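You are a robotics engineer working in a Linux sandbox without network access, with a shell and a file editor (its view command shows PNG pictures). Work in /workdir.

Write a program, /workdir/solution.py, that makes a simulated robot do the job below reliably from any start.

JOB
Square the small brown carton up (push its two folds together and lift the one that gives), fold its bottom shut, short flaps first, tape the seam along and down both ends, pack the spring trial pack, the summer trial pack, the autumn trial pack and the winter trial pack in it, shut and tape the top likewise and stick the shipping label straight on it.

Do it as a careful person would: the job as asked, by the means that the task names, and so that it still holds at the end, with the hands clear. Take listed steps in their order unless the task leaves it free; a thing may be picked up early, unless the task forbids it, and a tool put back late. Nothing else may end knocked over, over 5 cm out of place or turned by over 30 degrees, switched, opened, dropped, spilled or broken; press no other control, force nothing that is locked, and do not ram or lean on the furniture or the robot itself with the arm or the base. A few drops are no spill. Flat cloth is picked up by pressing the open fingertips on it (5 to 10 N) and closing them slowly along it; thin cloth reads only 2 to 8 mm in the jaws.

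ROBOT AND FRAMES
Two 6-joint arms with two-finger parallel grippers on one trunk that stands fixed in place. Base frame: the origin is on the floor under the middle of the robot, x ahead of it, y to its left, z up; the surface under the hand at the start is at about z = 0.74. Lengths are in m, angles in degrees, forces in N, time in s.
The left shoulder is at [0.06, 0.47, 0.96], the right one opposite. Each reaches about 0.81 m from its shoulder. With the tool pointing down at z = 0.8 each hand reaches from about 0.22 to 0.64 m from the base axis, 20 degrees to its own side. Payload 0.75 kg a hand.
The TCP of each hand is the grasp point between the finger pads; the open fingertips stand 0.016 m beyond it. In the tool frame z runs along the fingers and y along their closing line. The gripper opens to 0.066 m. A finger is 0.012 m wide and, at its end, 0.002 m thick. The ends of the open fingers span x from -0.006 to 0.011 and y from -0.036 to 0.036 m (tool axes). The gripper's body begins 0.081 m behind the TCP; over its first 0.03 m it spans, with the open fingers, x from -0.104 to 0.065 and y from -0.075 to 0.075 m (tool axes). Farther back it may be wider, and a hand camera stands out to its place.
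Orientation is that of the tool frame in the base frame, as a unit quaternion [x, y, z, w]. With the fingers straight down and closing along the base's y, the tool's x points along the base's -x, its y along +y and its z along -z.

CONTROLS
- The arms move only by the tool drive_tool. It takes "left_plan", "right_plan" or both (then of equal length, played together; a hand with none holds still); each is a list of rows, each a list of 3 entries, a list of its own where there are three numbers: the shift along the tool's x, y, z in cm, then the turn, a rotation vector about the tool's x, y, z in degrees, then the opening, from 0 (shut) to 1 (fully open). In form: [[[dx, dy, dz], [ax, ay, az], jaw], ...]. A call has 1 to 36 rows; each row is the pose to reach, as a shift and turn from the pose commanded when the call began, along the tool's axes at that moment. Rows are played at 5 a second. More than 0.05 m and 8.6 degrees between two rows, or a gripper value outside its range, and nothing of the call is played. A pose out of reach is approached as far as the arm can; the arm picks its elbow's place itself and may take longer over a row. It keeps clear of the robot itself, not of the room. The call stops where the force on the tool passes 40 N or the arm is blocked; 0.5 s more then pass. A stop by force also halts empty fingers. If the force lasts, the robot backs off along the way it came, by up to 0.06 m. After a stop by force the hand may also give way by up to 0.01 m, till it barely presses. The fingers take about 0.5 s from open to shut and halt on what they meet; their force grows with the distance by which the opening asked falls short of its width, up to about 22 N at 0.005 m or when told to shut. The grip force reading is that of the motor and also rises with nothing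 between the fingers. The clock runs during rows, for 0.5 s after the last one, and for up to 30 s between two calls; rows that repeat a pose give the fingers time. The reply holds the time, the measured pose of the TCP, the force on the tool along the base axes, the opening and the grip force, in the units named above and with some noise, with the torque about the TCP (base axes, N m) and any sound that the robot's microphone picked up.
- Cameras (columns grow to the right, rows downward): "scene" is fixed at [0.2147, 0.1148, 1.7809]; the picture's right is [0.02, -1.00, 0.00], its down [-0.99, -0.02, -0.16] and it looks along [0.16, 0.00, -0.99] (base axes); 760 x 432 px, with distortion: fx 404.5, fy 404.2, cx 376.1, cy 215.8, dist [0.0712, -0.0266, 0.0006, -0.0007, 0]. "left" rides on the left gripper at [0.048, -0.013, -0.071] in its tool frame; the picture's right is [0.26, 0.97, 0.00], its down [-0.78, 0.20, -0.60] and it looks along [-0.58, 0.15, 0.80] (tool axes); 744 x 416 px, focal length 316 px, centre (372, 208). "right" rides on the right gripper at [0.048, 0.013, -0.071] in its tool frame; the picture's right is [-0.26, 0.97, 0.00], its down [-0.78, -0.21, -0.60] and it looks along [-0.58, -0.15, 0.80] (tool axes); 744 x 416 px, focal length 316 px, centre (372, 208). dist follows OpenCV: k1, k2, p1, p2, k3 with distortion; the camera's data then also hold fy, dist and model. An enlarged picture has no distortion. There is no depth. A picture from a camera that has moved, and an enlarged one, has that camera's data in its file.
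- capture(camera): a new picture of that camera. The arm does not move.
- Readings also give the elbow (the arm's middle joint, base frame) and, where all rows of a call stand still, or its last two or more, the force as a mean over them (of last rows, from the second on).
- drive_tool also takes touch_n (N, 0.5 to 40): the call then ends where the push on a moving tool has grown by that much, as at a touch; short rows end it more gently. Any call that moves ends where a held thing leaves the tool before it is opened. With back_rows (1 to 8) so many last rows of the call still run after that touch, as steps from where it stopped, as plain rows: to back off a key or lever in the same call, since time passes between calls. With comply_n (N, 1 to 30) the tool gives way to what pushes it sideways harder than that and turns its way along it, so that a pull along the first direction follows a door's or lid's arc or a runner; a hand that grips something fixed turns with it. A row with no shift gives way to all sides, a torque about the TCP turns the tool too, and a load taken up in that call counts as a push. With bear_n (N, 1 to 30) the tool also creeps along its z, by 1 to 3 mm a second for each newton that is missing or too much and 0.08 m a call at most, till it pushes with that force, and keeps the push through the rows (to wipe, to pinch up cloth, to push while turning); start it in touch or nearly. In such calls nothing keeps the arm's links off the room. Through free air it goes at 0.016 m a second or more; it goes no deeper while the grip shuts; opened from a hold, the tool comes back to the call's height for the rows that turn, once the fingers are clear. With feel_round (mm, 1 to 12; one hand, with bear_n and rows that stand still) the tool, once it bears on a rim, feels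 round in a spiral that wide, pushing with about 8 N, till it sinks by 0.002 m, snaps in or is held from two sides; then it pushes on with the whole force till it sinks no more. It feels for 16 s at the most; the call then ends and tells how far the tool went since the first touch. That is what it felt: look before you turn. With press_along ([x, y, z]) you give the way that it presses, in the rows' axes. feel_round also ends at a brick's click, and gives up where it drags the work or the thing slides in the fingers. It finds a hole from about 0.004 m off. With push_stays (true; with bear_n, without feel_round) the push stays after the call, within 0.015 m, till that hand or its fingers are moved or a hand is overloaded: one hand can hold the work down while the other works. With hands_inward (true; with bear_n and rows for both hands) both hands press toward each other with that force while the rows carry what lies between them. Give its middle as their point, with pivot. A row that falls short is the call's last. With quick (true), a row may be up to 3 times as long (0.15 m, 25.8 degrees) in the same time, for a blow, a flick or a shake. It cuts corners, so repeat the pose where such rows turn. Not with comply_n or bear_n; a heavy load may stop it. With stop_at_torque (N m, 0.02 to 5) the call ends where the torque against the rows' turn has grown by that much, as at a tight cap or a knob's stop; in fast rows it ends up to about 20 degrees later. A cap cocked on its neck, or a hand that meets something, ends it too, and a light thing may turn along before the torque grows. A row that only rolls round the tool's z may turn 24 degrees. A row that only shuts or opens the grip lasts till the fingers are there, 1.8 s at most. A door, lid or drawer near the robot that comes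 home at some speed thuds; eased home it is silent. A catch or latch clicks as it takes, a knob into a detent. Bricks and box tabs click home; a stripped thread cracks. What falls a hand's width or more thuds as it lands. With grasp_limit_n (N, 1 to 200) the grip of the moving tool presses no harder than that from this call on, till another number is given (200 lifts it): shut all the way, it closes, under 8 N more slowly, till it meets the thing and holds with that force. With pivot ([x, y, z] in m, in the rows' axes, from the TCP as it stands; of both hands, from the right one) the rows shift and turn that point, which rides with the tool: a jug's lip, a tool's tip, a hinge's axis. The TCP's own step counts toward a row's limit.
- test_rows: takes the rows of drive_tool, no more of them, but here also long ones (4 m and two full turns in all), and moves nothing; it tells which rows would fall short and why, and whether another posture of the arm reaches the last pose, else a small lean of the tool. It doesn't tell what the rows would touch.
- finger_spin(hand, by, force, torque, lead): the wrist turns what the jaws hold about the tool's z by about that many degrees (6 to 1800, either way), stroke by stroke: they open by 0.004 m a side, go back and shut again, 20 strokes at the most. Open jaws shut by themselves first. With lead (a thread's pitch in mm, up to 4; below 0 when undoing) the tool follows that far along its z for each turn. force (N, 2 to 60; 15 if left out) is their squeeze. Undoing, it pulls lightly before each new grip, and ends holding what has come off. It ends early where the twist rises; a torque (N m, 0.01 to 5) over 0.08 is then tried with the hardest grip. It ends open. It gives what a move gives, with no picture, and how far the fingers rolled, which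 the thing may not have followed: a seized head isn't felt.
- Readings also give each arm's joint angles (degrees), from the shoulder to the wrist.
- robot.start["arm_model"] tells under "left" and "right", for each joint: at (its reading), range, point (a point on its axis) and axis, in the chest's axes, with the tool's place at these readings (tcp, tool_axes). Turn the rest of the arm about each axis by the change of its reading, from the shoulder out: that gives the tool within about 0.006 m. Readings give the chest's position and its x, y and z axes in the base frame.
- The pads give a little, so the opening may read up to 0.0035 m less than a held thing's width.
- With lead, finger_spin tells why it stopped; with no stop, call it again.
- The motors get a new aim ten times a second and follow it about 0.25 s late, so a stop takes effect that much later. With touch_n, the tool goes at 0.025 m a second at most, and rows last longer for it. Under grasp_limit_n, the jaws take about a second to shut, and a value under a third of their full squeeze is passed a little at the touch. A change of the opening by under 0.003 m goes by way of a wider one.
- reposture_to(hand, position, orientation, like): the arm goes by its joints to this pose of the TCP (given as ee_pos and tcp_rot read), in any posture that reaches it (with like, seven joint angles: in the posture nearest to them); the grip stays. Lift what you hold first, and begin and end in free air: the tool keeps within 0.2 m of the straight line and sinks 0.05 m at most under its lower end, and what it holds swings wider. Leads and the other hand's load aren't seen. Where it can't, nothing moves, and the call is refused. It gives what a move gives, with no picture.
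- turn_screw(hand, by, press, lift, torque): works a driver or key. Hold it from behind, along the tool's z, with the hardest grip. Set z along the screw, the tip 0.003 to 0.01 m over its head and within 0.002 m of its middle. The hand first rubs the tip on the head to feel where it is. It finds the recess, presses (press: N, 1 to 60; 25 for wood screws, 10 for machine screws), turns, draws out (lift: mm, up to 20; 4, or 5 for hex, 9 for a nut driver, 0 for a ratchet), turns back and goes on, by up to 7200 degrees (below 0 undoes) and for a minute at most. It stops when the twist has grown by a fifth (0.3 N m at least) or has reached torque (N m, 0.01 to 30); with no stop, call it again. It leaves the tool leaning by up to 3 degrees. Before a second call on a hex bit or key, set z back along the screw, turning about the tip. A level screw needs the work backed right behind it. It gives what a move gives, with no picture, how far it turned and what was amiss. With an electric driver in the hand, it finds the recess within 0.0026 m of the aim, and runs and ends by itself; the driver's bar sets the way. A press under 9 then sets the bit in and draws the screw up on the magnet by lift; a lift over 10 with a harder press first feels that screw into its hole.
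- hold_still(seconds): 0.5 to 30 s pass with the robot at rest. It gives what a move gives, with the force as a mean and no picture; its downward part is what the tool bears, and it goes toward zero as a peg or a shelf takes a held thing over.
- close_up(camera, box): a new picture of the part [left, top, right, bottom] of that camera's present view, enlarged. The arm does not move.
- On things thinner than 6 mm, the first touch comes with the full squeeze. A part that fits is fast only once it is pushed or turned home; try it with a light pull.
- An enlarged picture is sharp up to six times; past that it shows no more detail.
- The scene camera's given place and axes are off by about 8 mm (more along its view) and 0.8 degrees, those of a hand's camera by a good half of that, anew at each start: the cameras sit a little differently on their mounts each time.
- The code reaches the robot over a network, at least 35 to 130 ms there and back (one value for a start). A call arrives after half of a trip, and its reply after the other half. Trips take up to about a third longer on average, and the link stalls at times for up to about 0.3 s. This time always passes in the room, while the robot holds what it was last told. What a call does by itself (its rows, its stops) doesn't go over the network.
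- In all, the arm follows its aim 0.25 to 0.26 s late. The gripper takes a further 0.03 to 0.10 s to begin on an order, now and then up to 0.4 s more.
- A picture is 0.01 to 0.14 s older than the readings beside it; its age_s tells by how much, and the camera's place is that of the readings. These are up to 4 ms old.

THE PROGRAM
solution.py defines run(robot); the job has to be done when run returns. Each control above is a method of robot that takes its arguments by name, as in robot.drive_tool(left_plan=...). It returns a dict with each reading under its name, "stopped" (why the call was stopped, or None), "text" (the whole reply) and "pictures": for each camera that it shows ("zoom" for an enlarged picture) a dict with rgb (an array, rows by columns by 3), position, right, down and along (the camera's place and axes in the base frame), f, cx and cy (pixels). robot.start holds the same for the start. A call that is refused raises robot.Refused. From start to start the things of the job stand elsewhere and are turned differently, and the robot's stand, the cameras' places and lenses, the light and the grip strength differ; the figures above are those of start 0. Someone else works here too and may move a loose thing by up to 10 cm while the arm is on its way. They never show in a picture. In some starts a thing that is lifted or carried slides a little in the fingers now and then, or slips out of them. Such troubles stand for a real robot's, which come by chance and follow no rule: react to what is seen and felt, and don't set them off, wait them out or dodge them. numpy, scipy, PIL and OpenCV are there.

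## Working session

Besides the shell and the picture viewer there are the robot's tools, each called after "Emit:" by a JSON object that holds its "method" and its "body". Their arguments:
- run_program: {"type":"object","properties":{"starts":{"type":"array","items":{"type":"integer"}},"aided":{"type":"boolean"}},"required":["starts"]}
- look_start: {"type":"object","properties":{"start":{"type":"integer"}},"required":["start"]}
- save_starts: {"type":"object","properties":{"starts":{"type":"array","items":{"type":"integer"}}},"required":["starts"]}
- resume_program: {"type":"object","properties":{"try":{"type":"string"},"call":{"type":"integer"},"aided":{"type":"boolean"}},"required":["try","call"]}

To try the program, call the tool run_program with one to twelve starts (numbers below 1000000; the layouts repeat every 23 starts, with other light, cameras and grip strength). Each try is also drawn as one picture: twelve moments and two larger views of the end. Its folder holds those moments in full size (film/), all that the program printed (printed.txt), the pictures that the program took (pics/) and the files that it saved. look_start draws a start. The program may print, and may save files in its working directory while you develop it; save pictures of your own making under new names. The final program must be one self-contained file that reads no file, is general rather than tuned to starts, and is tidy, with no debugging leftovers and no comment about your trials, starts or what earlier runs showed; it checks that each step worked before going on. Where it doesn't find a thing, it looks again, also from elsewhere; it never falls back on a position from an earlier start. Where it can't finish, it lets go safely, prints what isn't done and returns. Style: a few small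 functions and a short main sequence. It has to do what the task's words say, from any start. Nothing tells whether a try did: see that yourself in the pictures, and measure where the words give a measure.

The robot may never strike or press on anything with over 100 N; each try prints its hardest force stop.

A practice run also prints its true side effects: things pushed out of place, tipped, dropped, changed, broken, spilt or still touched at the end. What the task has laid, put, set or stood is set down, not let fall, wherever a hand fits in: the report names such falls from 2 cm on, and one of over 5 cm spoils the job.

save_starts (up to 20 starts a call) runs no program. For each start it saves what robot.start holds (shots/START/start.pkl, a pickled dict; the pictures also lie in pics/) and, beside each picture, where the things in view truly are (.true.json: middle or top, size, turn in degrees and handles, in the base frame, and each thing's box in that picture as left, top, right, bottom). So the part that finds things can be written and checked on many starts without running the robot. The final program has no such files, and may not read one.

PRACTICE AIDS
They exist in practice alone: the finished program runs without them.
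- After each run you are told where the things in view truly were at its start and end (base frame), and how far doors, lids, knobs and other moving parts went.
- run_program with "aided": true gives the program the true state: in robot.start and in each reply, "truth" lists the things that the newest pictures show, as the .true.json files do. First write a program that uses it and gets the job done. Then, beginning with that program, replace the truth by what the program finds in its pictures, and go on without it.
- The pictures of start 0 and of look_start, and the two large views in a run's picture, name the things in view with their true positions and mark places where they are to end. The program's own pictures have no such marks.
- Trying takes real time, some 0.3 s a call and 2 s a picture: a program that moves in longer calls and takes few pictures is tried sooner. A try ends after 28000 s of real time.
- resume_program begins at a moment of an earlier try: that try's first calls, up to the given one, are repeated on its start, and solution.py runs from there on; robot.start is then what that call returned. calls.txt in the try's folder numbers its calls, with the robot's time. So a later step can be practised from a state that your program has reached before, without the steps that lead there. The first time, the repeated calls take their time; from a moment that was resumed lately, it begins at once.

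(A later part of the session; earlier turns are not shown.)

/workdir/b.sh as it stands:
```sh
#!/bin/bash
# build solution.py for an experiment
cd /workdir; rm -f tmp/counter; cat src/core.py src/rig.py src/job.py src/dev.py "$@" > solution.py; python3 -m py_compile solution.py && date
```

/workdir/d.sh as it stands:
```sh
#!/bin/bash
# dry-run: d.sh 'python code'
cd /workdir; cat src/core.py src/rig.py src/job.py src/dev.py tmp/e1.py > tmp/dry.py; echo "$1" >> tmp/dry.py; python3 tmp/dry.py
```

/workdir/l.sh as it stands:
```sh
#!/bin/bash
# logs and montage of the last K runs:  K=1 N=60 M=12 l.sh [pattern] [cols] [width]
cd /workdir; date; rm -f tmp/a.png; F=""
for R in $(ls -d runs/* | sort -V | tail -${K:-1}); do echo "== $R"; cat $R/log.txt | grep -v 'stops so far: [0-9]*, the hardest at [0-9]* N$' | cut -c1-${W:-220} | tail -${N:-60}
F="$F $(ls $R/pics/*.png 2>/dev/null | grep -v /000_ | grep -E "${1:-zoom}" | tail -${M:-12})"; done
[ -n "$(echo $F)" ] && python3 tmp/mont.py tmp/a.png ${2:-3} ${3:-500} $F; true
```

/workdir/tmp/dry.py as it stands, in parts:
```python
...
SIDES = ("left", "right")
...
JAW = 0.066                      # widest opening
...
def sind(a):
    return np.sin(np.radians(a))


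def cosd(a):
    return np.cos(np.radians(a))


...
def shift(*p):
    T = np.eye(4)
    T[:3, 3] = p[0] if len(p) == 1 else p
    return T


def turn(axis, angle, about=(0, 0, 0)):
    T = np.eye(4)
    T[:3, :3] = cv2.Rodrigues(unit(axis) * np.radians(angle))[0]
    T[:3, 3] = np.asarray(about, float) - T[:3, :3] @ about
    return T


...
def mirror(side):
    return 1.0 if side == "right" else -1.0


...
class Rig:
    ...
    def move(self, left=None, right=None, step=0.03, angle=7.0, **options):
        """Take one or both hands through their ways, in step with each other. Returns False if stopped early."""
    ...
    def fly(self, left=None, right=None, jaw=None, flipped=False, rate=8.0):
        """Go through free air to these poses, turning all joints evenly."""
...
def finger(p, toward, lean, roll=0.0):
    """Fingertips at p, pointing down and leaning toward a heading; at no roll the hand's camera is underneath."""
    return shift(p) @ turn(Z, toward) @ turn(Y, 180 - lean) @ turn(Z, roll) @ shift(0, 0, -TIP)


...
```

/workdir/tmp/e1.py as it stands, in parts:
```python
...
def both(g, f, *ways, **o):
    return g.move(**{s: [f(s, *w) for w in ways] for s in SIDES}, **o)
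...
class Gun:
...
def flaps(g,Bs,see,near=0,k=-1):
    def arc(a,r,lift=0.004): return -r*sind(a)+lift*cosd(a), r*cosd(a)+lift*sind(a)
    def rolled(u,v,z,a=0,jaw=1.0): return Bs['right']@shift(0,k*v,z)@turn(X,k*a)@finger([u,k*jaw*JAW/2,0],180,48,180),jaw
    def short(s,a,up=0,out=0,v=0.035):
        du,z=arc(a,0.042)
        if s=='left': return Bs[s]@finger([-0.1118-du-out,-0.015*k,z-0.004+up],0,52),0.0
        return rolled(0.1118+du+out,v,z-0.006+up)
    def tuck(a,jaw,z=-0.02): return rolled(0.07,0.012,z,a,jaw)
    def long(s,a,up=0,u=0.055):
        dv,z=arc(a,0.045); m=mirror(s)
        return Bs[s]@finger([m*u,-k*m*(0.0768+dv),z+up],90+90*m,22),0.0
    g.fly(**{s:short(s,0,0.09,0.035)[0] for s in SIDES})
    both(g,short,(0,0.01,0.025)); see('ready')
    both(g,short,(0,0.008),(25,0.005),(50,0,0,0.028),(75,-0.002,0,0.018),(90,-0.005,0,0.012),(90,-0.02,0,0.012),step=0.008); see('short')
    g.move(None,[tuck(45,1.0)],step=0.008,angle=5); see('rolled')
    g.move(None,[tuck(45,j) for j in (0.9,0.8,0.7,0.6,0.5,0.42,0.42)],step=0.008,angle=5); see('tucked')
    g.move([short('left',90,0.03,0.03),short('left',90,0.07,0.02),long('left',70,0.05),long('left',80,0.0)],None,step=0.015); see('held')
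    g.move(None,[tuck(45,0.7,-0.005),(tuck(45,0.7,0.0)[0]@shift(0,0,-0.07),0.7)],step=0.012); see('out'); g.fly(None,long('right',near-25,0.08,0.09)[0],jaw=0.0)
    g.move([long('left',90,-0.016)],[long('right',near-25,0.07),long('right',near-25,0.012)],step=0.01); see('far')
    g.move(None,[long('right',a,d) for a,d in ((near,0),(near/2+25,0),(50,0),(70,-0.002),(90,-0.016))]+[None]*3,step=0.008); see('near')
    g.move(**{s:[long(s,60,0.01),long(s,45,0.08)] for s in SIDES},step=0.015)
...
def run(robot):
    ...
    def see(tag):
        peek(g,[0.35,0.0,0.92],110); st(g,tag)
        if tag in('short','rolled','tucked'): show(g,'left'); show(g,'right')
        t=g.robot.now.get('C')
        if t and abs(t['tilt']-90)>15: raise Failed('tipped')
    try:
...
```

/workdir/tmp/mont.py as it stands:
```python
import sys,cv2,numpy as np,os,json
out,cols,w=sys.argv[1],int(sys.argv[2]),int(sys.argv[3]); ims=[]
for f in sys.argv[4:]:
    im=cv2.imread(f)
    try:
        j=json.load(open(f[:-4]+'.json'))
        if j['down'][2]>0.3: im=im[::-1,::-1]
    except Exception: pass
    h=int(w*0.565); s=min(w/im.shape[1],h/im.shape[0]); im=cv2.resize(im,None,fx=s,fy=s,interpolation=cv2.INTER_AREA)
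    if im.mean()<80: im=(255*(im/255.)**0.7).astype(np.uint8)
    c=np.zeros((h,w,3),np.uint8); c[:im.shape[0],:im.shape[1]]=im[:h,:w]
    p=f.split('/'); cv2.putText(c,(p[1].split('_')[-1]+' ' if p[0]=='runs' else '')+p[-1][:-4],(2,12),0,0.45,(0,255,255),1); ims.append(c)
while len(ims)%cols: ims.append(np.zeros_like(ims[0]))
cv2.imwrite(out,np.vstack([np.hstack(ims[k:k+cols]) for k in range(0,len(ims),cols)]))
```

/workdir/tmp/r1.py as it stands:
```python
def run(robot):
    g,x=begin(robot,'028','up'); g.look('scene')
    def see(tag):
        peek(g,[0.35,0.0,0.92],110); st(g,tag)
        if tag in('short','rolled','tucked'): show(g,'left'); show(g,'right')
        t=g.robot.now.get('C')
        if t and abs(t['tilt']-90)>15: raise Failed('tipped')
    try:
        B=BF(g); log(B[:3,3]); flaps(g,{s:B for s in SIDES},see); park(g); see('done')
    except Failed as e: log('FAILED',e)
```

```bash
cd /workdir; ./l.sh zoom 3 500
```

```text
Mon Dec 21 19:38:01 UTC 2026
== runs/056_start11
resumed at 66 clock 112.8 113.0
[ 0.344 -0.01   0.917]
ready #70 bbf=0.0 bw=90.8 fbf=1.2 lbf=-1.4 ltf=0.3 lw=89.2 rbf=-0.3 rtf=-0.0 rw=89.2 | ([0.267, -0.013, 0.866], -88.0, 90) | F [ 0.3 -0.9  2.3] [ 1.1 -0.5  2.3]
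short #72 bbf=-1.3 bw=148.7 fbf=-1.3 ftf=-4.1 lbf=2.5 ltf=0.3 lw=31.3 rbf=1.4 rw=31.3 | ([0.289, 0.036, 0.866], -67.0, 90) | F [1.9 1.1 2. ] [-2.7 -6.4 13.3]
 l #72 t124 p [0.3633 0.072  0.914 ] e [ 7. -1.  7.] [-0.9 -1.9  0.1] F [1.9 1.1 2. ] M [-0.06, 0.12, -0.21] w 0.0 q [  39.   18.  112.   79.   37. -112.]
 r #72 t124 p [ 0.3013 -0.0862  0.9231] e [-1.  7. 17.] [ 2.  -2.5  1.2] F [-2.7 -6.4 13.3] M [0.29, -0.32, 0.0] w 0.0655 q [ 43.   9. 121.  75.  36.  70.]
rolled #74 bbf=-1.2 bw=145.3 fbf=-1.3 ftf=-0.4 lbf=1.4 ltf=0.3 lw=34.7 rbf=1.3 rw=34.7 | ([0.279, 0.027, 0.866], -61.0, 90) | F [1.3 0.4 1. ] [-3.9 -2.3  1.7]
 l #74 t126 p [0.3627 0.0719 0.9129] e [ 7. -1.  6.] [-1.  -1.8  0.1] F [1.3 0.4 1. ] M [-0.02, 0.07, -0.06] w 0.0 q [  39.   18.  112.   79.   37. -112.]
 r #74 t126 p [ 0.3152 -0.0867  0.9316] e [-4.  6.  4.] [ 0.5 -1.   0.4] F [-3.9 -2.3  1.7] M [-0.01, -0.1, -0.19] w 0.0656 q [ 34.  26. 100.  66.  74. 109.]
tucked #76 bbf=-1.2 bw=143.9 fbf=-1.3 lbf=1.4 ltf=0.3 lw=36.1 rbf=1.7 rtf=-0.0 rw=36.1 | ([0.28, 0.017, 0.866], -57.0, 90) | F [0.8 1.  1.2] [-4.5 -1.8  1.7]
 l #76 t128 p [0.3621 0.0717 0.9123] e [ 6. -1.  5.] [-0.9 -1.7  0.1] F [0.8 1.  1.2] M [-0.04, -0.01, -0.08] w 0.0 q [  39.   18.  112.   79.   37. -112.]
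 r #76 t128 p [ 0.3279 -0.0866  0.9191] e [-5.  6.  5.] [ 0.9 -0.8  0.5] F [-4.5 -1.8  1.7] M [-0.06, -0.11, -0.1] w 0.0271 q [ 33.  29.  98.  66.  75. 108.]
held #78 bbf=-0.8 bw=150.5 fbf=-1.2 ftf=1.4 lbf=1.7 ltf=0.2 lw=29.5 rbf=1.4 rw=29.5 | ([0.26, 0.002, 0.872], -34.0, 75) | F [ 0.7 -0.3  3.4] [-2.5 -0.7  0.5]
out #80 bbf=-0.7 bw=151.0 fbf=-1.2 ftf=1.5 lbf=1.7 ltf=0.2 lw=29.0 rbf=1.4 rw=29.0 | ([0.26, 0.002, 0.872], -34.0, 75) | F [ 1.7 -0.2  4.9] [ 0.8  0.5 -1.8]
far #84 bbf=-3.8 bw=164.6 fbf=-1.2 ftf=1.0 lbf=1.4 ltf=-0.0 lw=15.4 rbf=-6.5 rw=15.4 | ([0.267, 0.016, 0.875], -30.0, 82) | F [ 0.7  0.2 12.5] [5.2 3.1 6.1]
near #86 bbf=0.8 bw=148.6 fbf=-1.1 ftf=2.8 lbf=1.3 ltf=-1.2 lw=31.4 rbf=-1.5 rw=31.4 | ([0.26, -0.016, 0.874], -32.0, 70) | F [1.3 0.  1.1] [1.8 2.1 2.9]
FAILED tipped
```

View /workdir/tmp/a.png

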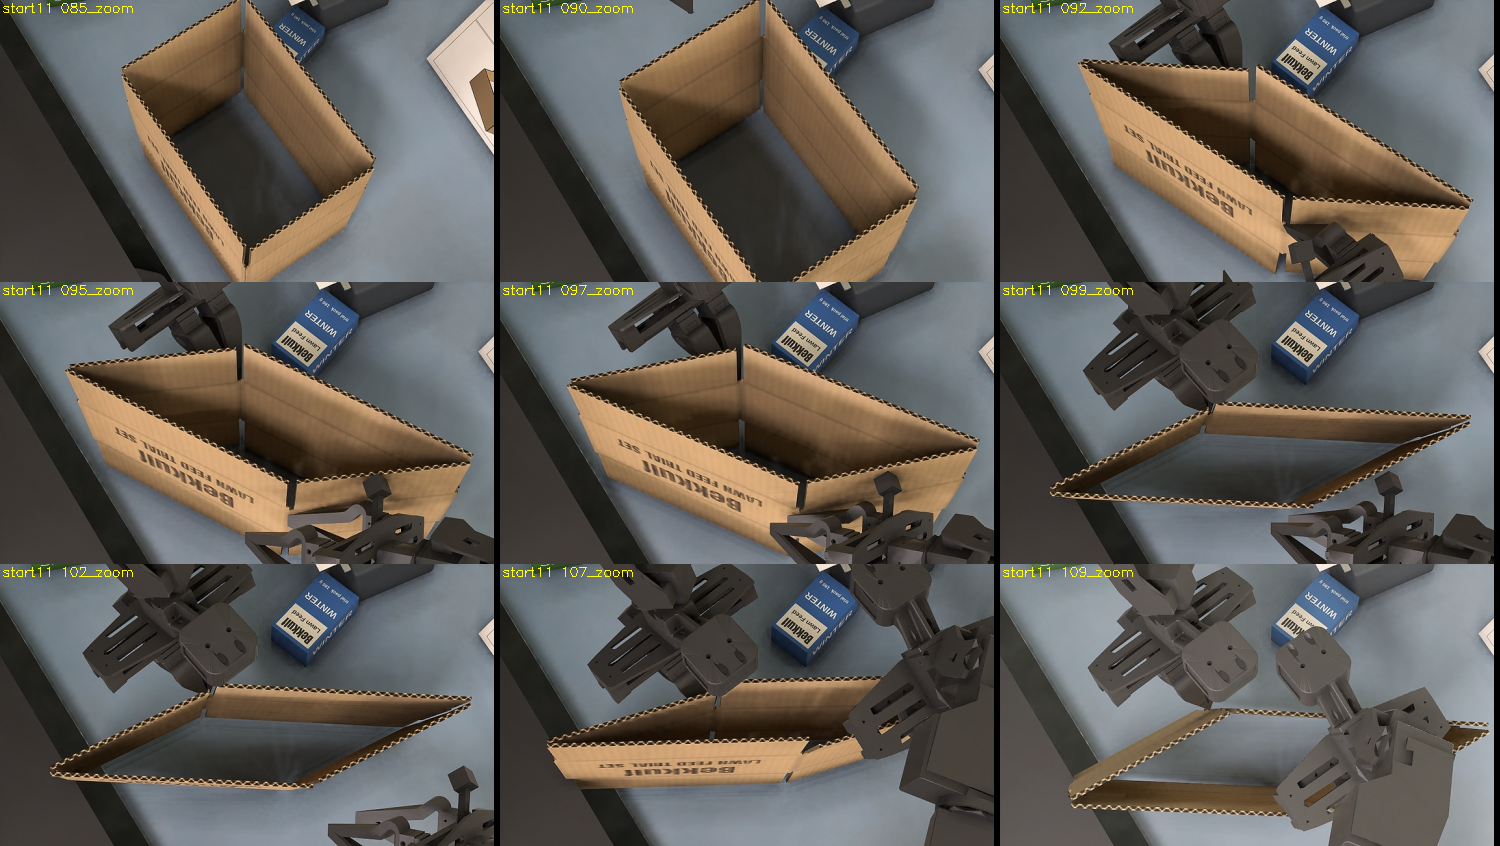

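```bash
cd /workdir; sed -i "s/-0.1118-du-out,-0.015\*k,z/-0.1118-du-out,k*v-0.003,z/; s/short('left',90,0.03,0.03),short('left',90,0.07,0.02)/short('left',90,0.02,0.05,-0.01),short('left',90,0.07,0.06,-0.01)/" tmp/flaps.py; sed -i "s/        if t and abs/        if wall(g)<65: raise Failed('racked')\n        if t and abs/" tmp/r1.py;  cat tmp/tape.py tmp/flaps.py tmp/r1.py > tmp/e1.py; ./b.sh tmp/e1.py
```

```text
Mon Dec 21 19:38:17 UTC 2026
```

Emit:
{"method": "resume_program", "body": {"try": "028_start11", "call": 66, "aided": true}}

```text
start 11: the program ran to its end; ended at 161 s after 23 calls; force stops 0; side effects: none; picture: runs/057_start11/film.png
truly, at the start (base frame, m): small brown carton middle [0.387, -0.12, 0.742], turned -88.0 degrees; spring trial pack middle [0.31, 0.357, 0.76], turned -109.0 degrees; small brown carton inside top [0.343, -0.122, 0.818], turned -88.0 degrees; summer trial pack middle [0.29, 0.193, 0.76], turned 73.0 degrees; autumn trial pack middle [0.442, 0.344, 0.76], turned 149.0 degrees; winter trial pack middle [0.438, 0.142, 0.76], turned 128.0 degrees; shipping label middle [0.575, 0.172, 0.815], turned -97.0 degrees; small brown carton left wall middle [0.386, -0.085, 0.748], turned to 2.0 degrees (shut 90.0, open 0.0); small brown carton left bottom flap middle [0.301, -0.088, 0.748], turned to 0.0 degrees (shut 90.0, open 0.0); small brown carton front bottom flap middle [0.298, -0.123, 0.742], turned to 0.0 degrees (shut 90.0, open 0.0); small brown carton left top flap middle [0.471, -0.083, 0.748], turned to 0.0 degrees (shut 90.0, open 0.0); small brown carton front top flap middle [0.476, -0.118, 0.742], turned to 0.0 degrees (shut 90.0, open 0.0); small brown carton back wall middle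 [0.392, -0.27, 0.751], turned to 178.0 degrees (shut 90.0, open 0.0); small brown carton back bottom flap middle [0.303, -0.273, 0.751], turned to 0.0 degrees (shut 90.0, open 0.0); small brown carton back top flap middle [0.48, -0.267, 0.751], turned to 0.0 degrees (shut 90.0, open 0.0); label feeder middle [0.601, 0.168, 0.777], turned -97.0 degrees
truly, at the end (base frame, m): small brown carton middle [0.299, -0.021, 0.866], turned -64.0 degrees; spring trial pack middle [0.31, 0.357, 0.76], turned -109.0 degrees; small brown carton inside top [0.367, 0.013, 0.911], turned -64.0 degrees; summer trial pack middle [0.571, 0.409, 0.76], turned 91.0 degrees; autumn trial pack middle [0.442, 0.344, 0.76], turned 149.0 degrees; winter trial pack middle [0.495, 0.117, 0.76], turned 107.0 degrees; shipping label middle [0.575, 0.172, 0.815], turned -97.0 degrees; red tape gun middle [0.418, -0.505, 0.769], turned 16.0 degrees; small brown carton left wall middle [0.318, 0.112, 0.866], turned to 88.6 degrees (shut 90.0, open 0.0); small brown carton left bottom flap middle [0.334, 0.078, 0.921], turned to 78.4 degrees (shut 90.0, open 0.0); small brown carton right bottom flap middle [0.404, -0.059, 0.934], turned to 57.4 degrees (shut 90.0, open 0.0); small brown carton right wall middle [0.418, -0.088, 0.866], turned to 88.6 degrees (shut 90.0, open 0.0); small brown carton back bottom flap middle [0.438, 0.045, 0.955], turned to -0.3 degrees (shut 90.0, open 0.0); small brown carton front bottom flap middle [0.303, -0.019, 0.955], turned to 6.9 degrees (shut 90.0, open 0.0); small brown carton back wall middle [0.438, 0.044, 0.866], turned to 91.4 degrees (shut 90.0, open 0.0); small brown carton right top flap middle [0.418, -0.088, 0.782], turned to -0.0 degrees (shut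 90.0, open 0.0)
truly, parts that move: small brown carton left wall turns from 90 (shut) to 0 (open) degrees: 2 at the start, 2 to 89.3 on the way, 88.6 at the end; small brown carton left bottom flap turns from 90 (shut) to 0 (open) degrees: 0 at the start, -1.4 to 112.2 on the way, 78.4 at the end; small brown carton front bottom flap turns from 90 (shut) to 0 (open) degrees: 0 at the start, -0.6 to 23.7 on the way, 6.9 at the end; small brown carton left top flap turns from 90 (shut) to 0 (open) degrees: 0 at the start, 0 to 0.3 on the way, 0.3 at the end; small brown carton front top flap turns from 90 (shut) to 0 (open) degrees: 0 at the start, -7 to 0 on the way, -0.9 at the end; small brown carton back wall turns from 90 (shut) to 0 (open) degrees: 178 at the start, 90.7 to 178 on the way, 91.4 at the end; small brown carton back bottom flap turns from 90 (shut) to 0 (open) degrees: 0 at the start, -0.3 to 0 on the way, -0.3 at the end; small brown carton back top flap turns from 90 (shut) to 0 (open) degrees: 0 at the start, 0 to 0 on the way, 0 at the end
```

```bash
cd /workdir; ./l.sh zoom 3 500
```

```text
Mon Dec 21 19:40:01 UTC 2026
== runs/057_start11
resumed at 66 clock 112.8 113.0
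[ 0.344 -0.01   0.917]
ready #70 bbf=0.0 bw=90.8 fbf=1.2 lbf=-1.4 ltf=0.3 lw=89.2 rbf=-0.3 rtf=-0.0 rw=89.2 | ([0.267, -0.013, 0.866], -88.0, 90) | F [ 0.2 -0.9  2.3] [ 1.1 -0.5  2.2]
short #72 bbf=-0.3 bw=92.5 fbf=-0.6 lbf=111.8 ltf=0.3 lw=87.5 rbf=105.1 rtf=-0.0 rw=87.5 | ([0.281, -0.006, 0.866], -87.0, 90) | F [ 0.4 -0.9  4.2] [0.8 0.3 4.8]
 l #72 t124 p [0.3288 0.0662 0.9159] e [ 3. -6.  9.] [-1.6 -1.6 -0.5] F [ 0.4 -0.9  4.2] M [-0.1, 0.05, -0.12] w 0.0 q [  43.   15.  117.   84.   34. -115.]
 r #72 t124 p [ 0.2998 -0.0854  0.917 ] e [-2.  8. 11.] [ 1.7 -1.7  1.2] F [0.8 0.3 4.8] M [0.1, -0.03, 0.13] w 0.0658 q [ 44.  10. 121.  76.  36.  70.]
rolled #74 bbf=-0.3 bw=92.6 fbf=11.4 ftf=-6.2 lbf=112.2 ltf=0.3 lw=87.4 rbf=97.3 rw=87.4 | ([0.288, -0.006, 0.866], -87.0, 90) | F [ 0.1 -1.1  3.3] [-3.9 -3.2 16.3]
 l #74 t126 p [0.3289 0.0665 0.9152] e [ 3. -5.  8.] [-1.5 -1.5 -0.5] F [ 0.1 -1.1  3.3] M [-0.07, 0.06, -0.07] w 0.0 q [  43.   15.  117.   84.   34. -115.]
 r #74 t126 p [ 0.3179 -0.0817  0.949 ] e [-1. 11. 21.] [ 4.  -4.1  1.3] F [-3.9 -3.2 16.3] M [-0.59, -1.05, -0.19] w 0.0649 q [ 34.  25. 100.  68.  74. 106.]
tucked #76 bbf=-0.3 bw=92.6 fbf=23.5 ftf=-7.0 lbf=112.1 ltf=0.3 lw=87.4 rbf=88.3 rw=87.4 | ([0.301, -0.004, 0.866], -80.0, 90) | F [ 1.3 -1.4  2.9] [-4.1 -2.5 18. ]
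 l #76 t129 p [0.3327 0.069  0.9136] e [ 7. -3.  7.] [-1.3 -1.6  0.3] F [ 1.3 -1.4  2.9] M [-0.04, 0.14, -0.15] w 0.0 q [  42.   15.  117.   84.   34. -115.]
 r #76 t129 p [ 0.3268 -0.0791  0.9365] e [-6. 13. 22.] [ 3.4 -2.2  1.5] F [-4.1 -2.5 18. ] M [-0.38, -0.48, 0.0] w 0.0269 q [ 34.  28.  97.  67.  76. 107.]
held #78 bbf=-0.3 bw=92.6 fbf=23.7 ftf=-5.4 lbf=88.1 lw=87.4 rbf=88.4 rtf=-0.0 rw=87.4 | ([0.287, -0.009, 0.866], -72.0, 90) | F [3.9 2.2 6.3] [-3.4 -1.7 18.1]
out #80 bbf=-0.3 bw=90.7 fbf=9.0 ftf=-1.4 lbf=76.4 ltf=0.3 lw=89.3 rbf=68.9 rw=89.3 | ([0.293, -0.034, 0.866], -67.0, 90) | F [0.3 0.7 1.5] [-1.   1.7 -2.4]
far #84 bbf=-0.3 bw=91.3 fbf=7.3 ftf=-0.9 lbf=94.7 ltf=0.3 lw=88.7 rbf=59.8 rw=88.7 | ([0.307, -0.023, 0.866], -62.0, 90) | F [0.  1.3 8.2] [3.2 3.1 2.4]
near #86 bbf=-0.3 bw=91.1 fbf=5.2 lbf=95.3 ltf=0.3 lw=88.9 rbf=95.6 rtf=-0.0 rw=88.9 | ([0.303, -0.025, 0.866], -63.0, 90) | F [-0.6 -0.8  7.4] [ 4.7  1.6 11.7]
done #89 bbf=-0.3 bw=91.4 fbf=6.9 lbf=78.4 ltf=0.3 lw=88.6 rbf=57.4 rw=88.6 | ([0.299, -0.021, 0.866], -64.0, 90) | F [ 2.9 -1.4  1.8] [3.5 0.8 0.8]
```

View /workdir/tmp/a.png

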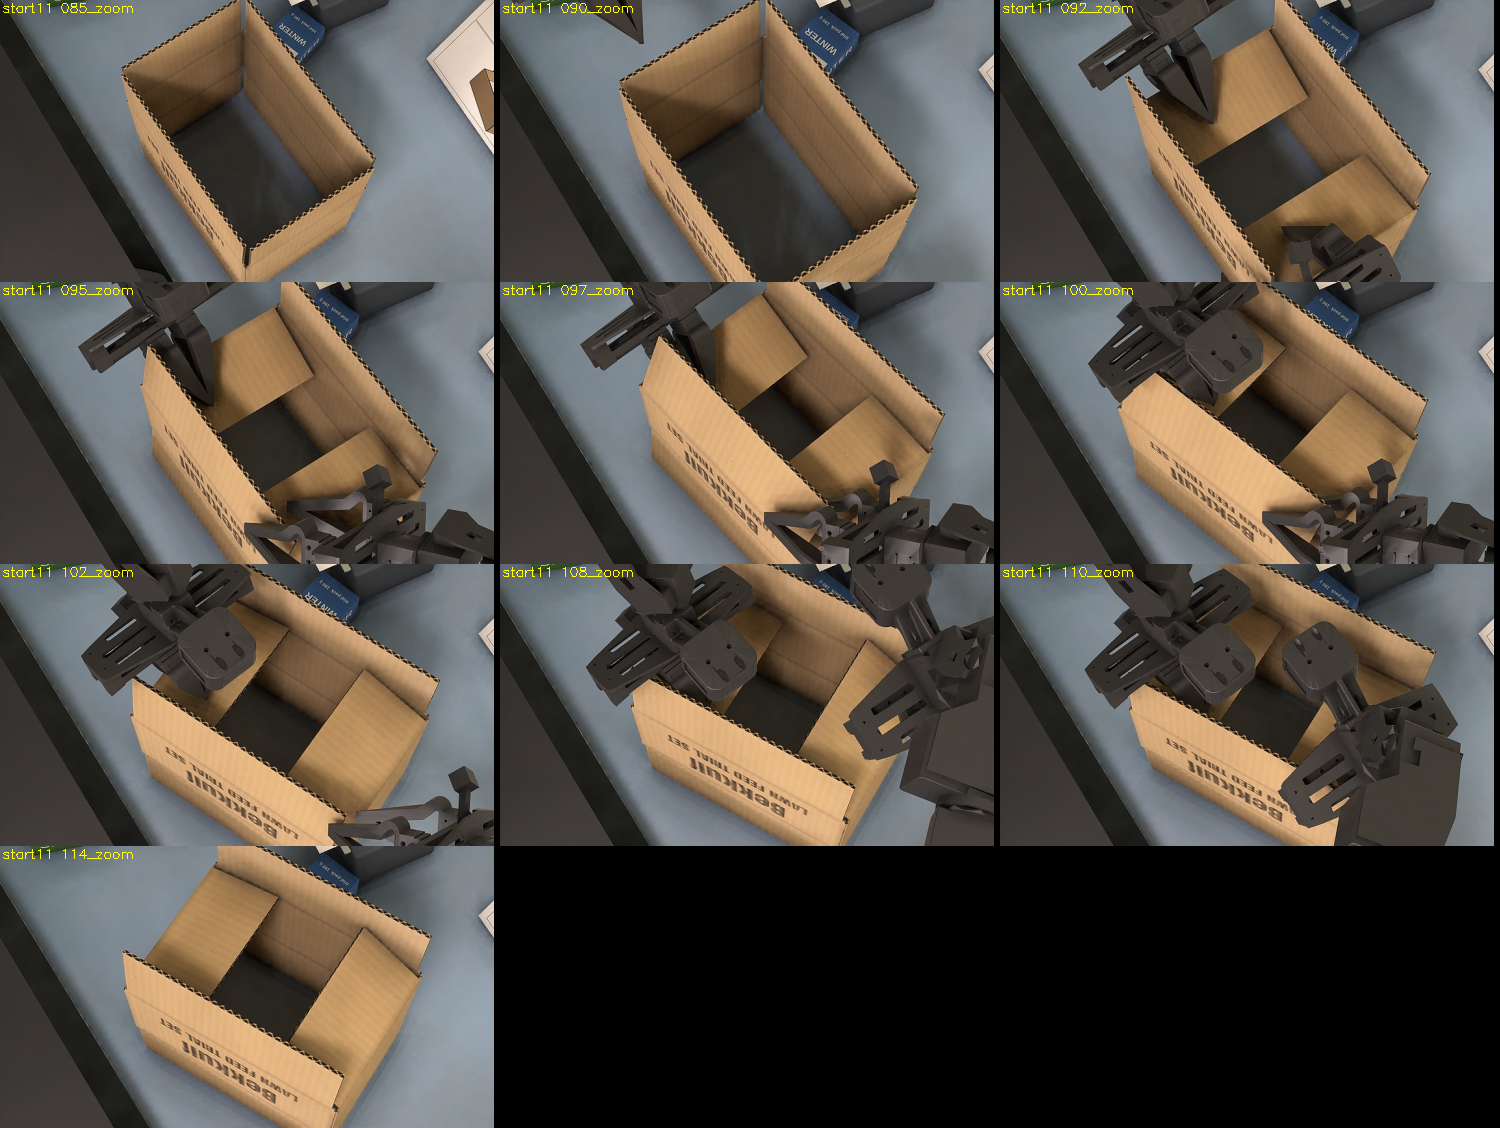

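```bash
cd /workdir; cat > tmp/flaps.py <<'E'
def flaps(g,Bs,see,near=0):
    def arc(a,r,lift=0.004): return -r*sind(a)+lift*cosd(a), r*cosd(a)+lift*sind(a)
    def rolled(u,z,a=0,jaw=1.0): return Bs['right']@shift(0,-0.03,z)@turn(X,-a)@finger([u,-jaw*JAW/2,0],180,48-0.12*a,180),jaw
    def holder(u,z,jaw=1.0,v=0.03): return Bs['left']@finger([-u,v-jaw*JAW/2,z],0,55),jaw
    def short(s,a,up=0,out=0):
        du,z=arc(a,0.042)
        return (holder if s=='left' else rolled)(0.1118+du+out,z-0.005+up)
    def long(s,a,up=0,u=0.055):
        dv,z=arc(a,0.045); m=mirror(s)
        return Bs[s]@finger([m*u,m*(0.0768+dv),z+up],90+90*m,22),0.0
    g.fly(**{s:short(s,0,0.09,0.035)[0] for s in SIDES},jaw=1.0)
    both(g,short,(0,0.01,0.025)); see('ready')
    both(g,short,(0,0.008),(25,0.005),(50,),(75,-0.002),(90,-0.008),step=0.008); see('short')
    g.move([holder(0.07,-0.009,j) for j in (1,0.8,0.6,0.4,0.2,0,0)]+[holder(0.066,-0.024,0)],[rolled(0.07,-0.024)],step=0.008); see('aside')
    g.move(None,[rolled(0.07,-0.014,42)],step=0.008,angle=5); see('rolled')
    g.move(None,[rolled(0.07,-0.014,42,j) for j in (0.9,0.8,0.7,0.6,0.5,0.4,0.3,0.3)],step=0.008,angle=5); see('tucked')
    g.move([holder(0.08,0.02,0),holder(0.08,0.07,0),long('left',65,0.05),long('left',75,0.0)],None,step=0.015); see('held')
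    g.move(None,[rolled(0.07,0,42,0.5),(rolled(0.07,0,42,0.5)[0]@shift(0,0,-0.07),0.5)],step=0.012); see('out'); g.fly(None,long('right',near-25,0.08,0.09)[0],jaw=0.0)
    g.move([long('left',90,-0.016)],[long('right',near-25,0.07),long('right',near-25,0.012)],step=0.01); see('far')
    g.move(None,[long('right',a,d) for a,d in ((near,0),(near/2+25,0),(50,0),(70,-0.002),(90,-0.016))]+[None]*3,step=0.008); see('near')
    g.move(**{s:[long(s,60,0.01),long(s,45,0.08)] for s in SIDES},step=0.015)
def off(B,*e): return B@shift(*(np.array(e[:3])/1000))@turn(Z,e[3])
E
sed -i "s/if tag in('short','rolled','tucked')/if tag in('aside','rolled','tucked')/" tmp/r1.py; cat tmp/tape.py tmp/flaps.py tmp/r1.py > tmp/e1.py; ./b.sh tmp/e1.py
```

```text
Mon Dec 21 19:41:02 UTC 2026
```

Emit:
{"method": "resume_program", "body": {"try": "028_start11", "call": 66, "aided": true}}

```text
start 11: the program ran to its end; ended at 161 s after 25 calls; force stops 0; side effects: none; picture: runs/058_start11/film.png
truly, at the start (base frame, m): small brown carton middle [0.387, -0.12, 0.742], turned -88.0 degrees; spring trial pack middle [0.31, 0.357, 0.76], turned -109.0 degrees; small brown carton inside top [0.343, -0.122, 0.818], turned -88.0 degrees; summer trial pack middle [0.29, 0.193, 0.76], turned 73.0 degrees; autumn trial pack middle [0.442, 0.344, 0.76], turned 149.0 degrees; winter trial pack middle [0.438, 0.142, 0.76], turned 128.0 degrees; shipping label middle [0.575, 0.172, 0.815], turned -97.0 degrees; small brown carton left wall middle [0.386, -0.085, 0.748], turned to 2.0 degrees (shut 90.0, open 0.0); small brown carton left bottom flap middle [0.301, -0.088, 0.748], turned to 0.0 degrees (shut 90.0, open 0.0); small brown carton front bottom flap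 middle [0.298, -0.123, 0.742], turned to 0.0 degrees (shut 90.0, open 0.0); small brown carton left top flap middle [0.471, -0.083, 0.748], turned to 0.0 degrees (shut 90.0, open 0.0); small brown carton front top flap middle [0.476, -0.118, 0.742], turned to 0.0 degrees (shut 90.0, open 0.0); small brown carton back wall middle [0.392, -0.27, 0.751], turned to 178.0 degrees (shut 90.0, open 0.0); small brown carton back bottom flap middle [0.303, -0.273, 0.751], turned to 0.0 degrees (shut 90.0, open 0.0); small brown carton back top flap middle [0.48, -0.267, 0.751], turned to 0.0 degrees (shut 90.0, open 0.0); label feeder middle [0.601, 0.168, 0.777], turned -97.0 degrees
truly, at the end (base frame, m): small brown carton middle [0.304, -0.007, 0.866], turned -87.0 degrees; spring trial pack middle [0.31, 0.357, 0.76], turned -109.0 degrees; small brown carton inside top [0.38, -0.002, 0.911], turned -87.0 degrees; summer trial pack middle [0.571, 0.409, 0.76], turned 91.0 degrees; autumn trial pack middle [0.442, 0.344, 0.76], turned 149.0 degrees; winter trial pack middle [0.495, 0.119, 0.76], turned 104.0 degrees; shipping label middle [0.575, 0.172, 0.815], turned -97.0 degrees; red tape gun middle [0.418, -0.505, 0.769], turned 16.0 degrees; small brown carton left wall middle [0.374, 0.11, 0.866], turned to 90.4 degrees (shut 90.0, open 0.0); small brown carton right wall middle [0.387, -0.113, 0.866], turned to 90.4 degrees (shut 90.0, open 0.0); small brown carton left bottom flap middle [0.376, 0.073, 0.923], turned to 74.6 degrees (shut 90.0, open 0.0); small brown carton right bottom flap middle [0.384, -0.076, 0.921], turned to 78.7 degrees (shut 90.0, open 0.0); small brown carton front bottom flap middle [0.311, -0.006, 0.955], turned to 11.8 degrees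 (shut 90.0, open 0.0); small brown carton right top flap middle [0.387, -0.113, 0.782], turned to -0.0 degrees (shut 90.0, open 0.0); small brown carton back bottom flap middle [0.457, 0.004, 0.955], turned to -0.3 degrees (shut 90.0, open 0.0)
truly, parts that move: small brown carton left wall turns from 90 (shut) to 0 (open) degrees: 2 at the start, 2 to 92 on the way, 90.4 at the end; small brown carton left bottom flap turns from 90 (shut) to 0 (open) degrees: 0 at the start, -1.4 to 112.5 on the way, 74.6 at the end; small brown carton front bottom flap turns from 90 (shut) to 0 (open) degrees: 0 at the start, -0.8 to 32.4 on the way, 11.8 at the end; small brown carton left top flap turns from 90 (shut) to 0 (open) degrees: 0 at the start, -0.1 to 0.3 on the way, -0.1 at the end; small brown carton front top flap turns from 90 (shut) to 0 (open) degrees: 0 at the start, -5 to 0 on the way, -1.2 at the end; small brown carton back wall turns from 90 (shut) to 0 (open) degrees: 178 at the start, 88 to 178 on the way, 89.6 at the end; small brown carton back bottom flap turns from 90 (shut) to 0 (open) degrees: 0 at the start, -0.3 to 0 on the way, -0.3 at the end; small brown carton back top flap turns from 90 (shut) to 0 (open) degrees: 0 at the start, 0 to 3.5 on the way, 3.5 at the end
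```

```bash
cd /workdir; ./l.sh zoom 4 400
```

```text
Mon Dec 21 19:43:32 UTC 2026
== runs/058_start11
resumed at 66 clock 112.8 113.0
[ 0.344 -0.01   0.917]
ready #70 bbf=0.0 bw=90.8 fbf=1.2 lbf=-1.4 ltf=0.3 lw=89.2 rbf=-0.3 rtf=-0.0 rw=89.2 | ([0.267, -0.013, 0.866], -88.0, 90) | F [ 0.3 -0.9  2.2] [0.6 0.3 1.5]
short #72 bbf=-0.3 bw=92.6 fbf=-0.8 lbf=98.3 ltf=0.3 lw=87.4 rbf=90.4 rtf=-0.0 rw=87.4 | ([0.271, -0.006, 0.866], -89.0, 90) | F [0.5 0.  5.7] [0.4 0.4 5. ]
aside #74 bbf=-0.3 bw=92.3 fbf=-0.8 lbf=112.1 ltf=0.3 lw=87.7 rbf=108.1 rtf=-0.0 rw=87.7 | ([0.272, -0.006, 0.866], -89.0, 90) | F [-3.5  2.7 10.5] [0.5 1.3 4.8]
 l #74 t125 p [0.3732 0.0651 0.9157] e [ 2. -5. 14.] [-1.6 -2.1 -0.5] F [-3.5  2.7 10.5] M [0.21, -0.11, 0.01] w 0.0002 q [  38.   20.  110.   84.   39. -118.]
 r #74 t125 p [ 0.2825 -0.0851  0.9137] e [-1.  9. 10.] [ 1.5 -1.6  1.2] F [0.5 1.3 4.8] M [0.07, -0.06, 0.12] w 0.0658 q [ 46.   9. 124.  78.  34.  68.]
rolled #76 bbf=-0.3 btf=2.5 bw=92.4 fbf=7.2 lbf=112.1 ltf=0.3 lw=87.6 rbf=95.0 rw=87.6 | ([0.273, -0.006, 0.866], -89.0, 90) | F [-2.4  0.9  9.8] [-3.3 -0.7  8.6]
 l #76 t128 p [0.3743 0.0647 0.9155] e [ 3. -5. 13.] [-1.6 -2.2 -0.4] F [-2.4  0.9  9.8] M [0.15, -0.11, -0.11] w 0.0002 q [  38.   20.  110.   85.   39. -118.]
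 r #76 t128 p [ 0.2913 -0.0815  0.9457] e [-9. 11. 12.] [ 2.7 -2.3  2.2] F [-3.3 -0.7  8.6] M [-0.11, -0.54, -0.14] w 0.0655 q [ 37.  22. 101.  62.  73. 110.]
tucked #78 bbf=-0.3 btf=3.5 bw=92.6 fbf=32.4 lbf=112.5 ltf=0.3 lw=87.4 rbf=92.5 rw=87.4 | ([0.283, -0.007, 0.866], -85.0, 90) | F [-0.5 -0.4  6.8] [-6.  -2.8 10.3]
 l #78 t130 p [0.3755 0.0656 0.9133] e [ 4. -5. 11.] [-1.4 -2.  -0.2] F [-0.5 -0.4  6.8] M [0.01, -0.02, -0.11] w 0.0002 q [  38.   21.  110.   84.   39. -118.]
 r #78 t130 p [ 0.306  -0.0803  0.9317] e [-11.  12.  13.] [ 2.2 -1.2  2. ] F [-6.  -2.8 10.3] M [-0.04, -0.23, -0.03] w 0.0181 q [ 36.  26.  98.  62.  74. 110.]
held #80 bbf=-0.3 bw=88.6 fbf=25.2 ftf=-5.0 lbf=80.3 lw=91.4 rbf=94.5 rtf=-0.0 rw=91.4 | ([0.301, -0.008, 0.866], -87.0, 90) | F [-0.3 -0.4  3.4] [-0.6 -0.6 11.7]
out #82 bbf=-0.3 bw=88.0 fbf=18.2 ftf=-1.4 lbf=75.0 lw=92.0 rbf=87.3 rtf=-0.0 rw=92.0 | ([0.307, -0.01, 0.871], -87.0, 92) | F [-1.2 -0.8  2.9] [ 0.2  0.9 -2.9]
far #86 bbf=-0.3 bw=89.0 fbf=14.9 ftf=-1.4 lbf=75.0 ltf=0.3 lw=91.0 rbf=82.8 rw=91.0 | ([0.319, -0.015, 0.873], -84.0, 93) | F [-4.6  0.  11.2] [3.6 1.9 1.5]
near #88 bbf=-0.3 bw=88.2 fbf=18.9 ftf=-1.4 lbf=76.0 lw=91.8 rbf=97.5 rtf=-0.0 rw=91.8 | ([0.315, -0.016, 0.868], -84.0, 91) | F [-3.6 -3.5  6.1] [ 0.4 -0.9  6.9]
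done #91 bbf=-0.3 fbf=11.8 lbf=74.6 ltf=-0.1 lw=90.4 rbf=78.7 rtf=-0.0 rw=90.4 | ([0.304, -0.007, 0.866], -87.0, 90) | F [ 2.9 -1.7  1.4] [2.1 1.  1. ]
```

View /workdir/tmp/a.png

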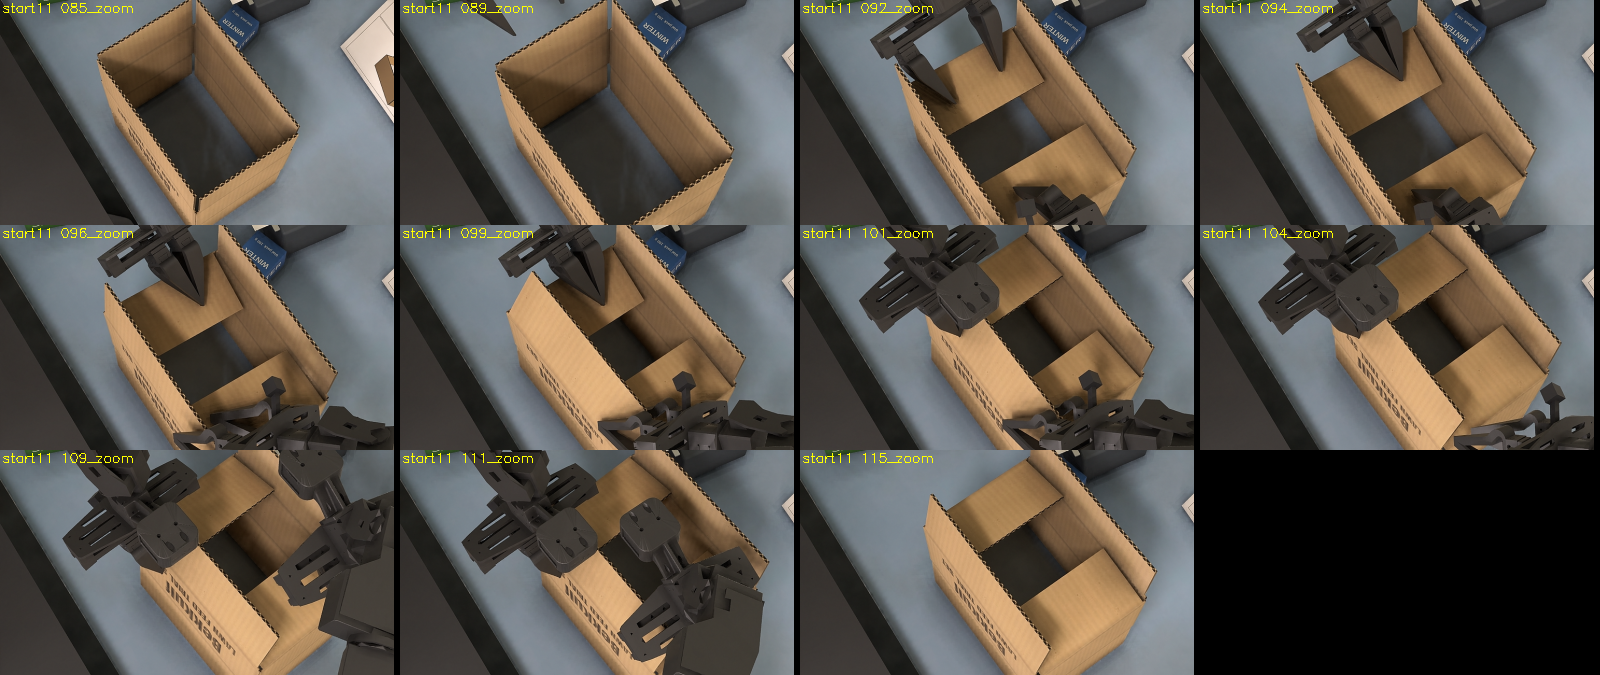

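```bash
cd /workdir; cat > tmp/flaps.py <<'E'
def flaps(g,Bs,see,far=0):
    def arc(a,r,lift=0.004): return -r*sind(a)+lift*cosd(a), r*cosd(a)+lift*sind(a)
    def astride(u,z,a=0,jaw=1.0): return Bs['right']@shift(0,-0.0768,z)@turn(X,-a)@finger([u,0,0.0003*a],180,48,180),jaw
    def holder(u,z,jaw=1.0): return Bs['left']@finger([-u,0.025-jaw*JAW/2,z],0,55),jaw
    def short(s,a,up=0,out=0):
        du,z=arc(a,0.042)
        return (holder if s=='left' else astride)(0.1118+du+out,z-0.005+up)
    def long(s,a,up=0):
        dv,z=arc(a,0.048); m=mirror(s)
        return Bs[s]@finger([0.035+0.035*m,-m*(0.0768+dv),z+up],90+90*m,30),0.0
    g.fly(**{s:short(s,0,0.09,0.035)[0] for s in SIDES},jaw=1.0)
    both(g,short,(0,0.01,0.025)); see('ready')
    both(g,short,(0,0.008),(25,0.005),(50,),(75,-0.002),(90,-0.010),step=0.008); see('short')
    g.move([holder(0.07,-0.011,j) for j in (0.8,0.6,0.4,0.2,0,0)]+[holder(0.066,-0.024,0)],[astride(0.07,-0.013,0,j) for j in (0.85,0.7,0.55,0.4,0.25,0.16)]+[astride(0.07,-0.026,0,0.16)],step=0.008); see('aside')
    g.move(None,[astride(0.07,-0.022,30,0.16)],step=0.008,angle=5); see('rolled')
    g.move(None,[astride(0.07,-0.018,55,0.16),0.0],step=0.008,angle=5); see('tucked')
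    g.move([holder(0.09,0.02,0),holder(0.12,0.09,0),long('left',far-30,0.07),long('left',far-30,0.012)],None,step=0.015); see('behind')
    g.move([long('left',a,d) for a,d in ((far,0.005),(far/2+25,0),(50,0),(70,-0.004),(90,-0.018))],step=0.008); see('far')
    g.move(None,[0.4,(astride(0.07,-0.005,45)[0]@shift(0,0,-0.075),0.4)],step=0.012); g.fly(None,long('right',-15,0.08)[0],jaw=0.0)
    g.move(None,[long('right',-15,0.012)],step=0.015); see('before')
    g.move(None,[long('right',a,d) for a,d in ((15,0.003),(45,0),(70,-0.004),(90,-0.018))]+[None]*3,step=0.008); see('near')
    g.move(**{s:[long(s,60,0.01),long(s,45,0.08)] for s in SIDES},step=0.015)
def off(B,*e): return B@shift(*(np.array(e[:3])/1000))@turn(Z,e[3])
E
cat tmp/tape.py tmp/flaps.py tmp/r1.py > tmp/e1.py; ./d.sh "
for z in (0.917,0.845):
    g=dry(); B=place(0.34,0,-90,z); flaps(g,{s:B for s in SIDES},print)" | grep -E 'm(-|[0-9] |1[0-9] )|f[2-9][0-9]|LIM'; ./b.sh tmp/e1.py
```

```text
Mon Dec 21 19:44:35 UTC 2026
```

Emit:
{"method": "resume_program", "body": {"try": "028_start11", "call": 66, "aided": true}}

```text
start 11: the program ran to its end; ended at 153 s after 20 calls; force stops 0; side effects: trial carton back bottom is still touched; trial carton front bottom is still touched; picture: runs/059_start11/film.png
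truly, at the start (base frame, m): small brown carton middle [0.387, -0.12, 0.742], turned -88.0 degrees; spring trial pack middle [0.31, 0.357, 0.76], turned -109.0 degrees; small brown carton inside top [0.343, -0.122, 0.818], turned -88.0 degrees; summer trial pack middle [0.29, 0.193, 0.76], turned 73.0 degrees; autumn trial pack middle [0.442, 0.344, 0.76], turned 149.0 degrees; winter trial pack middle [0.438, 0.142, 0.76], turned 128.0 degrees; shipping label middle [0.575, 0.172, 0.815], turned -97.0 degrees; small brown carton left wall middle [0.386, -0.085, 0.748], turned to 2.0 degrees (shut 90.0, open 0.0); small brown carton left bottom flap middle [0.301, -0.088, 0.748], turned to 0.0 degrees (shut 90.0, open 0.0); small brown carton front bottom flap middle [0.298, -0.123, 0.742], turned to 0.0 degrees (shut 90.0, open 0.0); small brown carton left top flap middle [0.471, -0.083, 0.748], turned to 0.0 degrees (shut 90.0, open 0.0); small brown carton front top flap middle [0.476, -0.118, 0.742], turned to 0.0 degrees (shut 90.0, open 0.0); small brown carton back wall middle [0.392, -0.27, 0.751], turned to 178.0 degrees (shut 90.0, open 0.0); small brown carton back bottom flap middle [0.303, -0.273, 0.751], turned to 0.0 degrees (shut 90.0, open 0.0); small brown carton back top flap middle [0.48, -0.267, 0.751], turned to 0.0 degrees (shut 90.0, open 0.0); label feeder middle [0.601, 0.168, 0.777], turned -97.0 degrees
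truly, at the end (base frame, m): small brown carton middle [0.266, -0.08, 0.87], turned -57.0 degrees; spring trial pack middle [0.31, 0.357, 0.76], turned -109.0 degrees; small brown carton inside top [0.33, -0.038, 0.914], turned -57.0 degrees; summer trial pack middle [0.571, 0.409, 0.76], turned 91.0 degrees; autumn trial pack middle [0.442, 0.344, 0.76], turned 149.0 degrees; winter trial pack middle [0.495, 0.117, 0.76], turned 107.0 degrees; shipping label middle [0.575, 0.172, 0.815], turned -97.0 degrees; small brown carton back bottom flap middle [0.388, -0.003, 0.957], turned to 15.0 degrees (shut 90.0, open 0.0); small brown carton back wall middle [0.398, 0.0, 0.87], turned to 91.5 degrees (shut 90.0, open 0.0); small brown carton front bottom flap middle [0.265, -0.078, 0.959], turned to -0.1 degrees (shut 90.0, open 0.0); small brown carton right bottom flap middle [0.372, -0.101, 0.923], turned to 84.3 degrees (shut 90.0, open 0.0); small brown carton left bottom flap middle [0.29, 0.024, 0.924], turned to 74.4 degrees (shut 90.0, open 0.0); small brown carton right wall middle [0.393, -0.134, 0.873], turned to 88.5 degrees (shut 90.0, open 0.0); small brown carton left wall middle [0.272, 0.054, 0.866], turned to 88.5 degrees (shut 90.0, open 0.0); small brown carton back top flap middle [0.401, -0.001, 0.781], turned to -3.4 degrees (shut 90.0, open 0.0); small brown carton left top flap middle [0.273, 0.051, 0.781], turned to 0.3 degrees (shut 90.0, open 0.0)
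truly, parts that move: small brown carton left wall turns from 90 (shut) to 0 (open) degrees: 2 at the start, 2 to 89.4 on the way, 88.5 at the end; small brown carton left bottom flap turns from 90 (shut) to 0 (open) degrees: 0 at the start, -1.4 to 112.2 on the way, 74.4 at the end; small brown carton front bottom flap turns from 90 (shut) to 0 (open) degrees: 0 at the start, -0.3 to 50.9 on the way, -0.1 at the end; small brown carton left top flap turns from 90 (shut) to 0 (open) degrees: 0 at the start, 0 to 0.3 on the way, 0.3 at the end; small brown carton front top flap turns from 90 (shut) to 0 (open) degrees: 0 at the start, -2.5 to 3.9 on the way, 3.9 at the end; small brown carton back wall turns from 90 (shut) to 0 (open) degrees: 178 at the start, 90.6 to 178 on the way, 91.5 at the end; small brown carton back bottom flap turns from 90 (shut) to 0 (open) degrees: 0 at the start, 0 to 36.8 on the way, 15 at the end; small brown carton back top flap turns from 90 (shut) to 0 (open) degrees: 0 at the start, -3.4 to 5.4 on the way, -3.4 at the end
```

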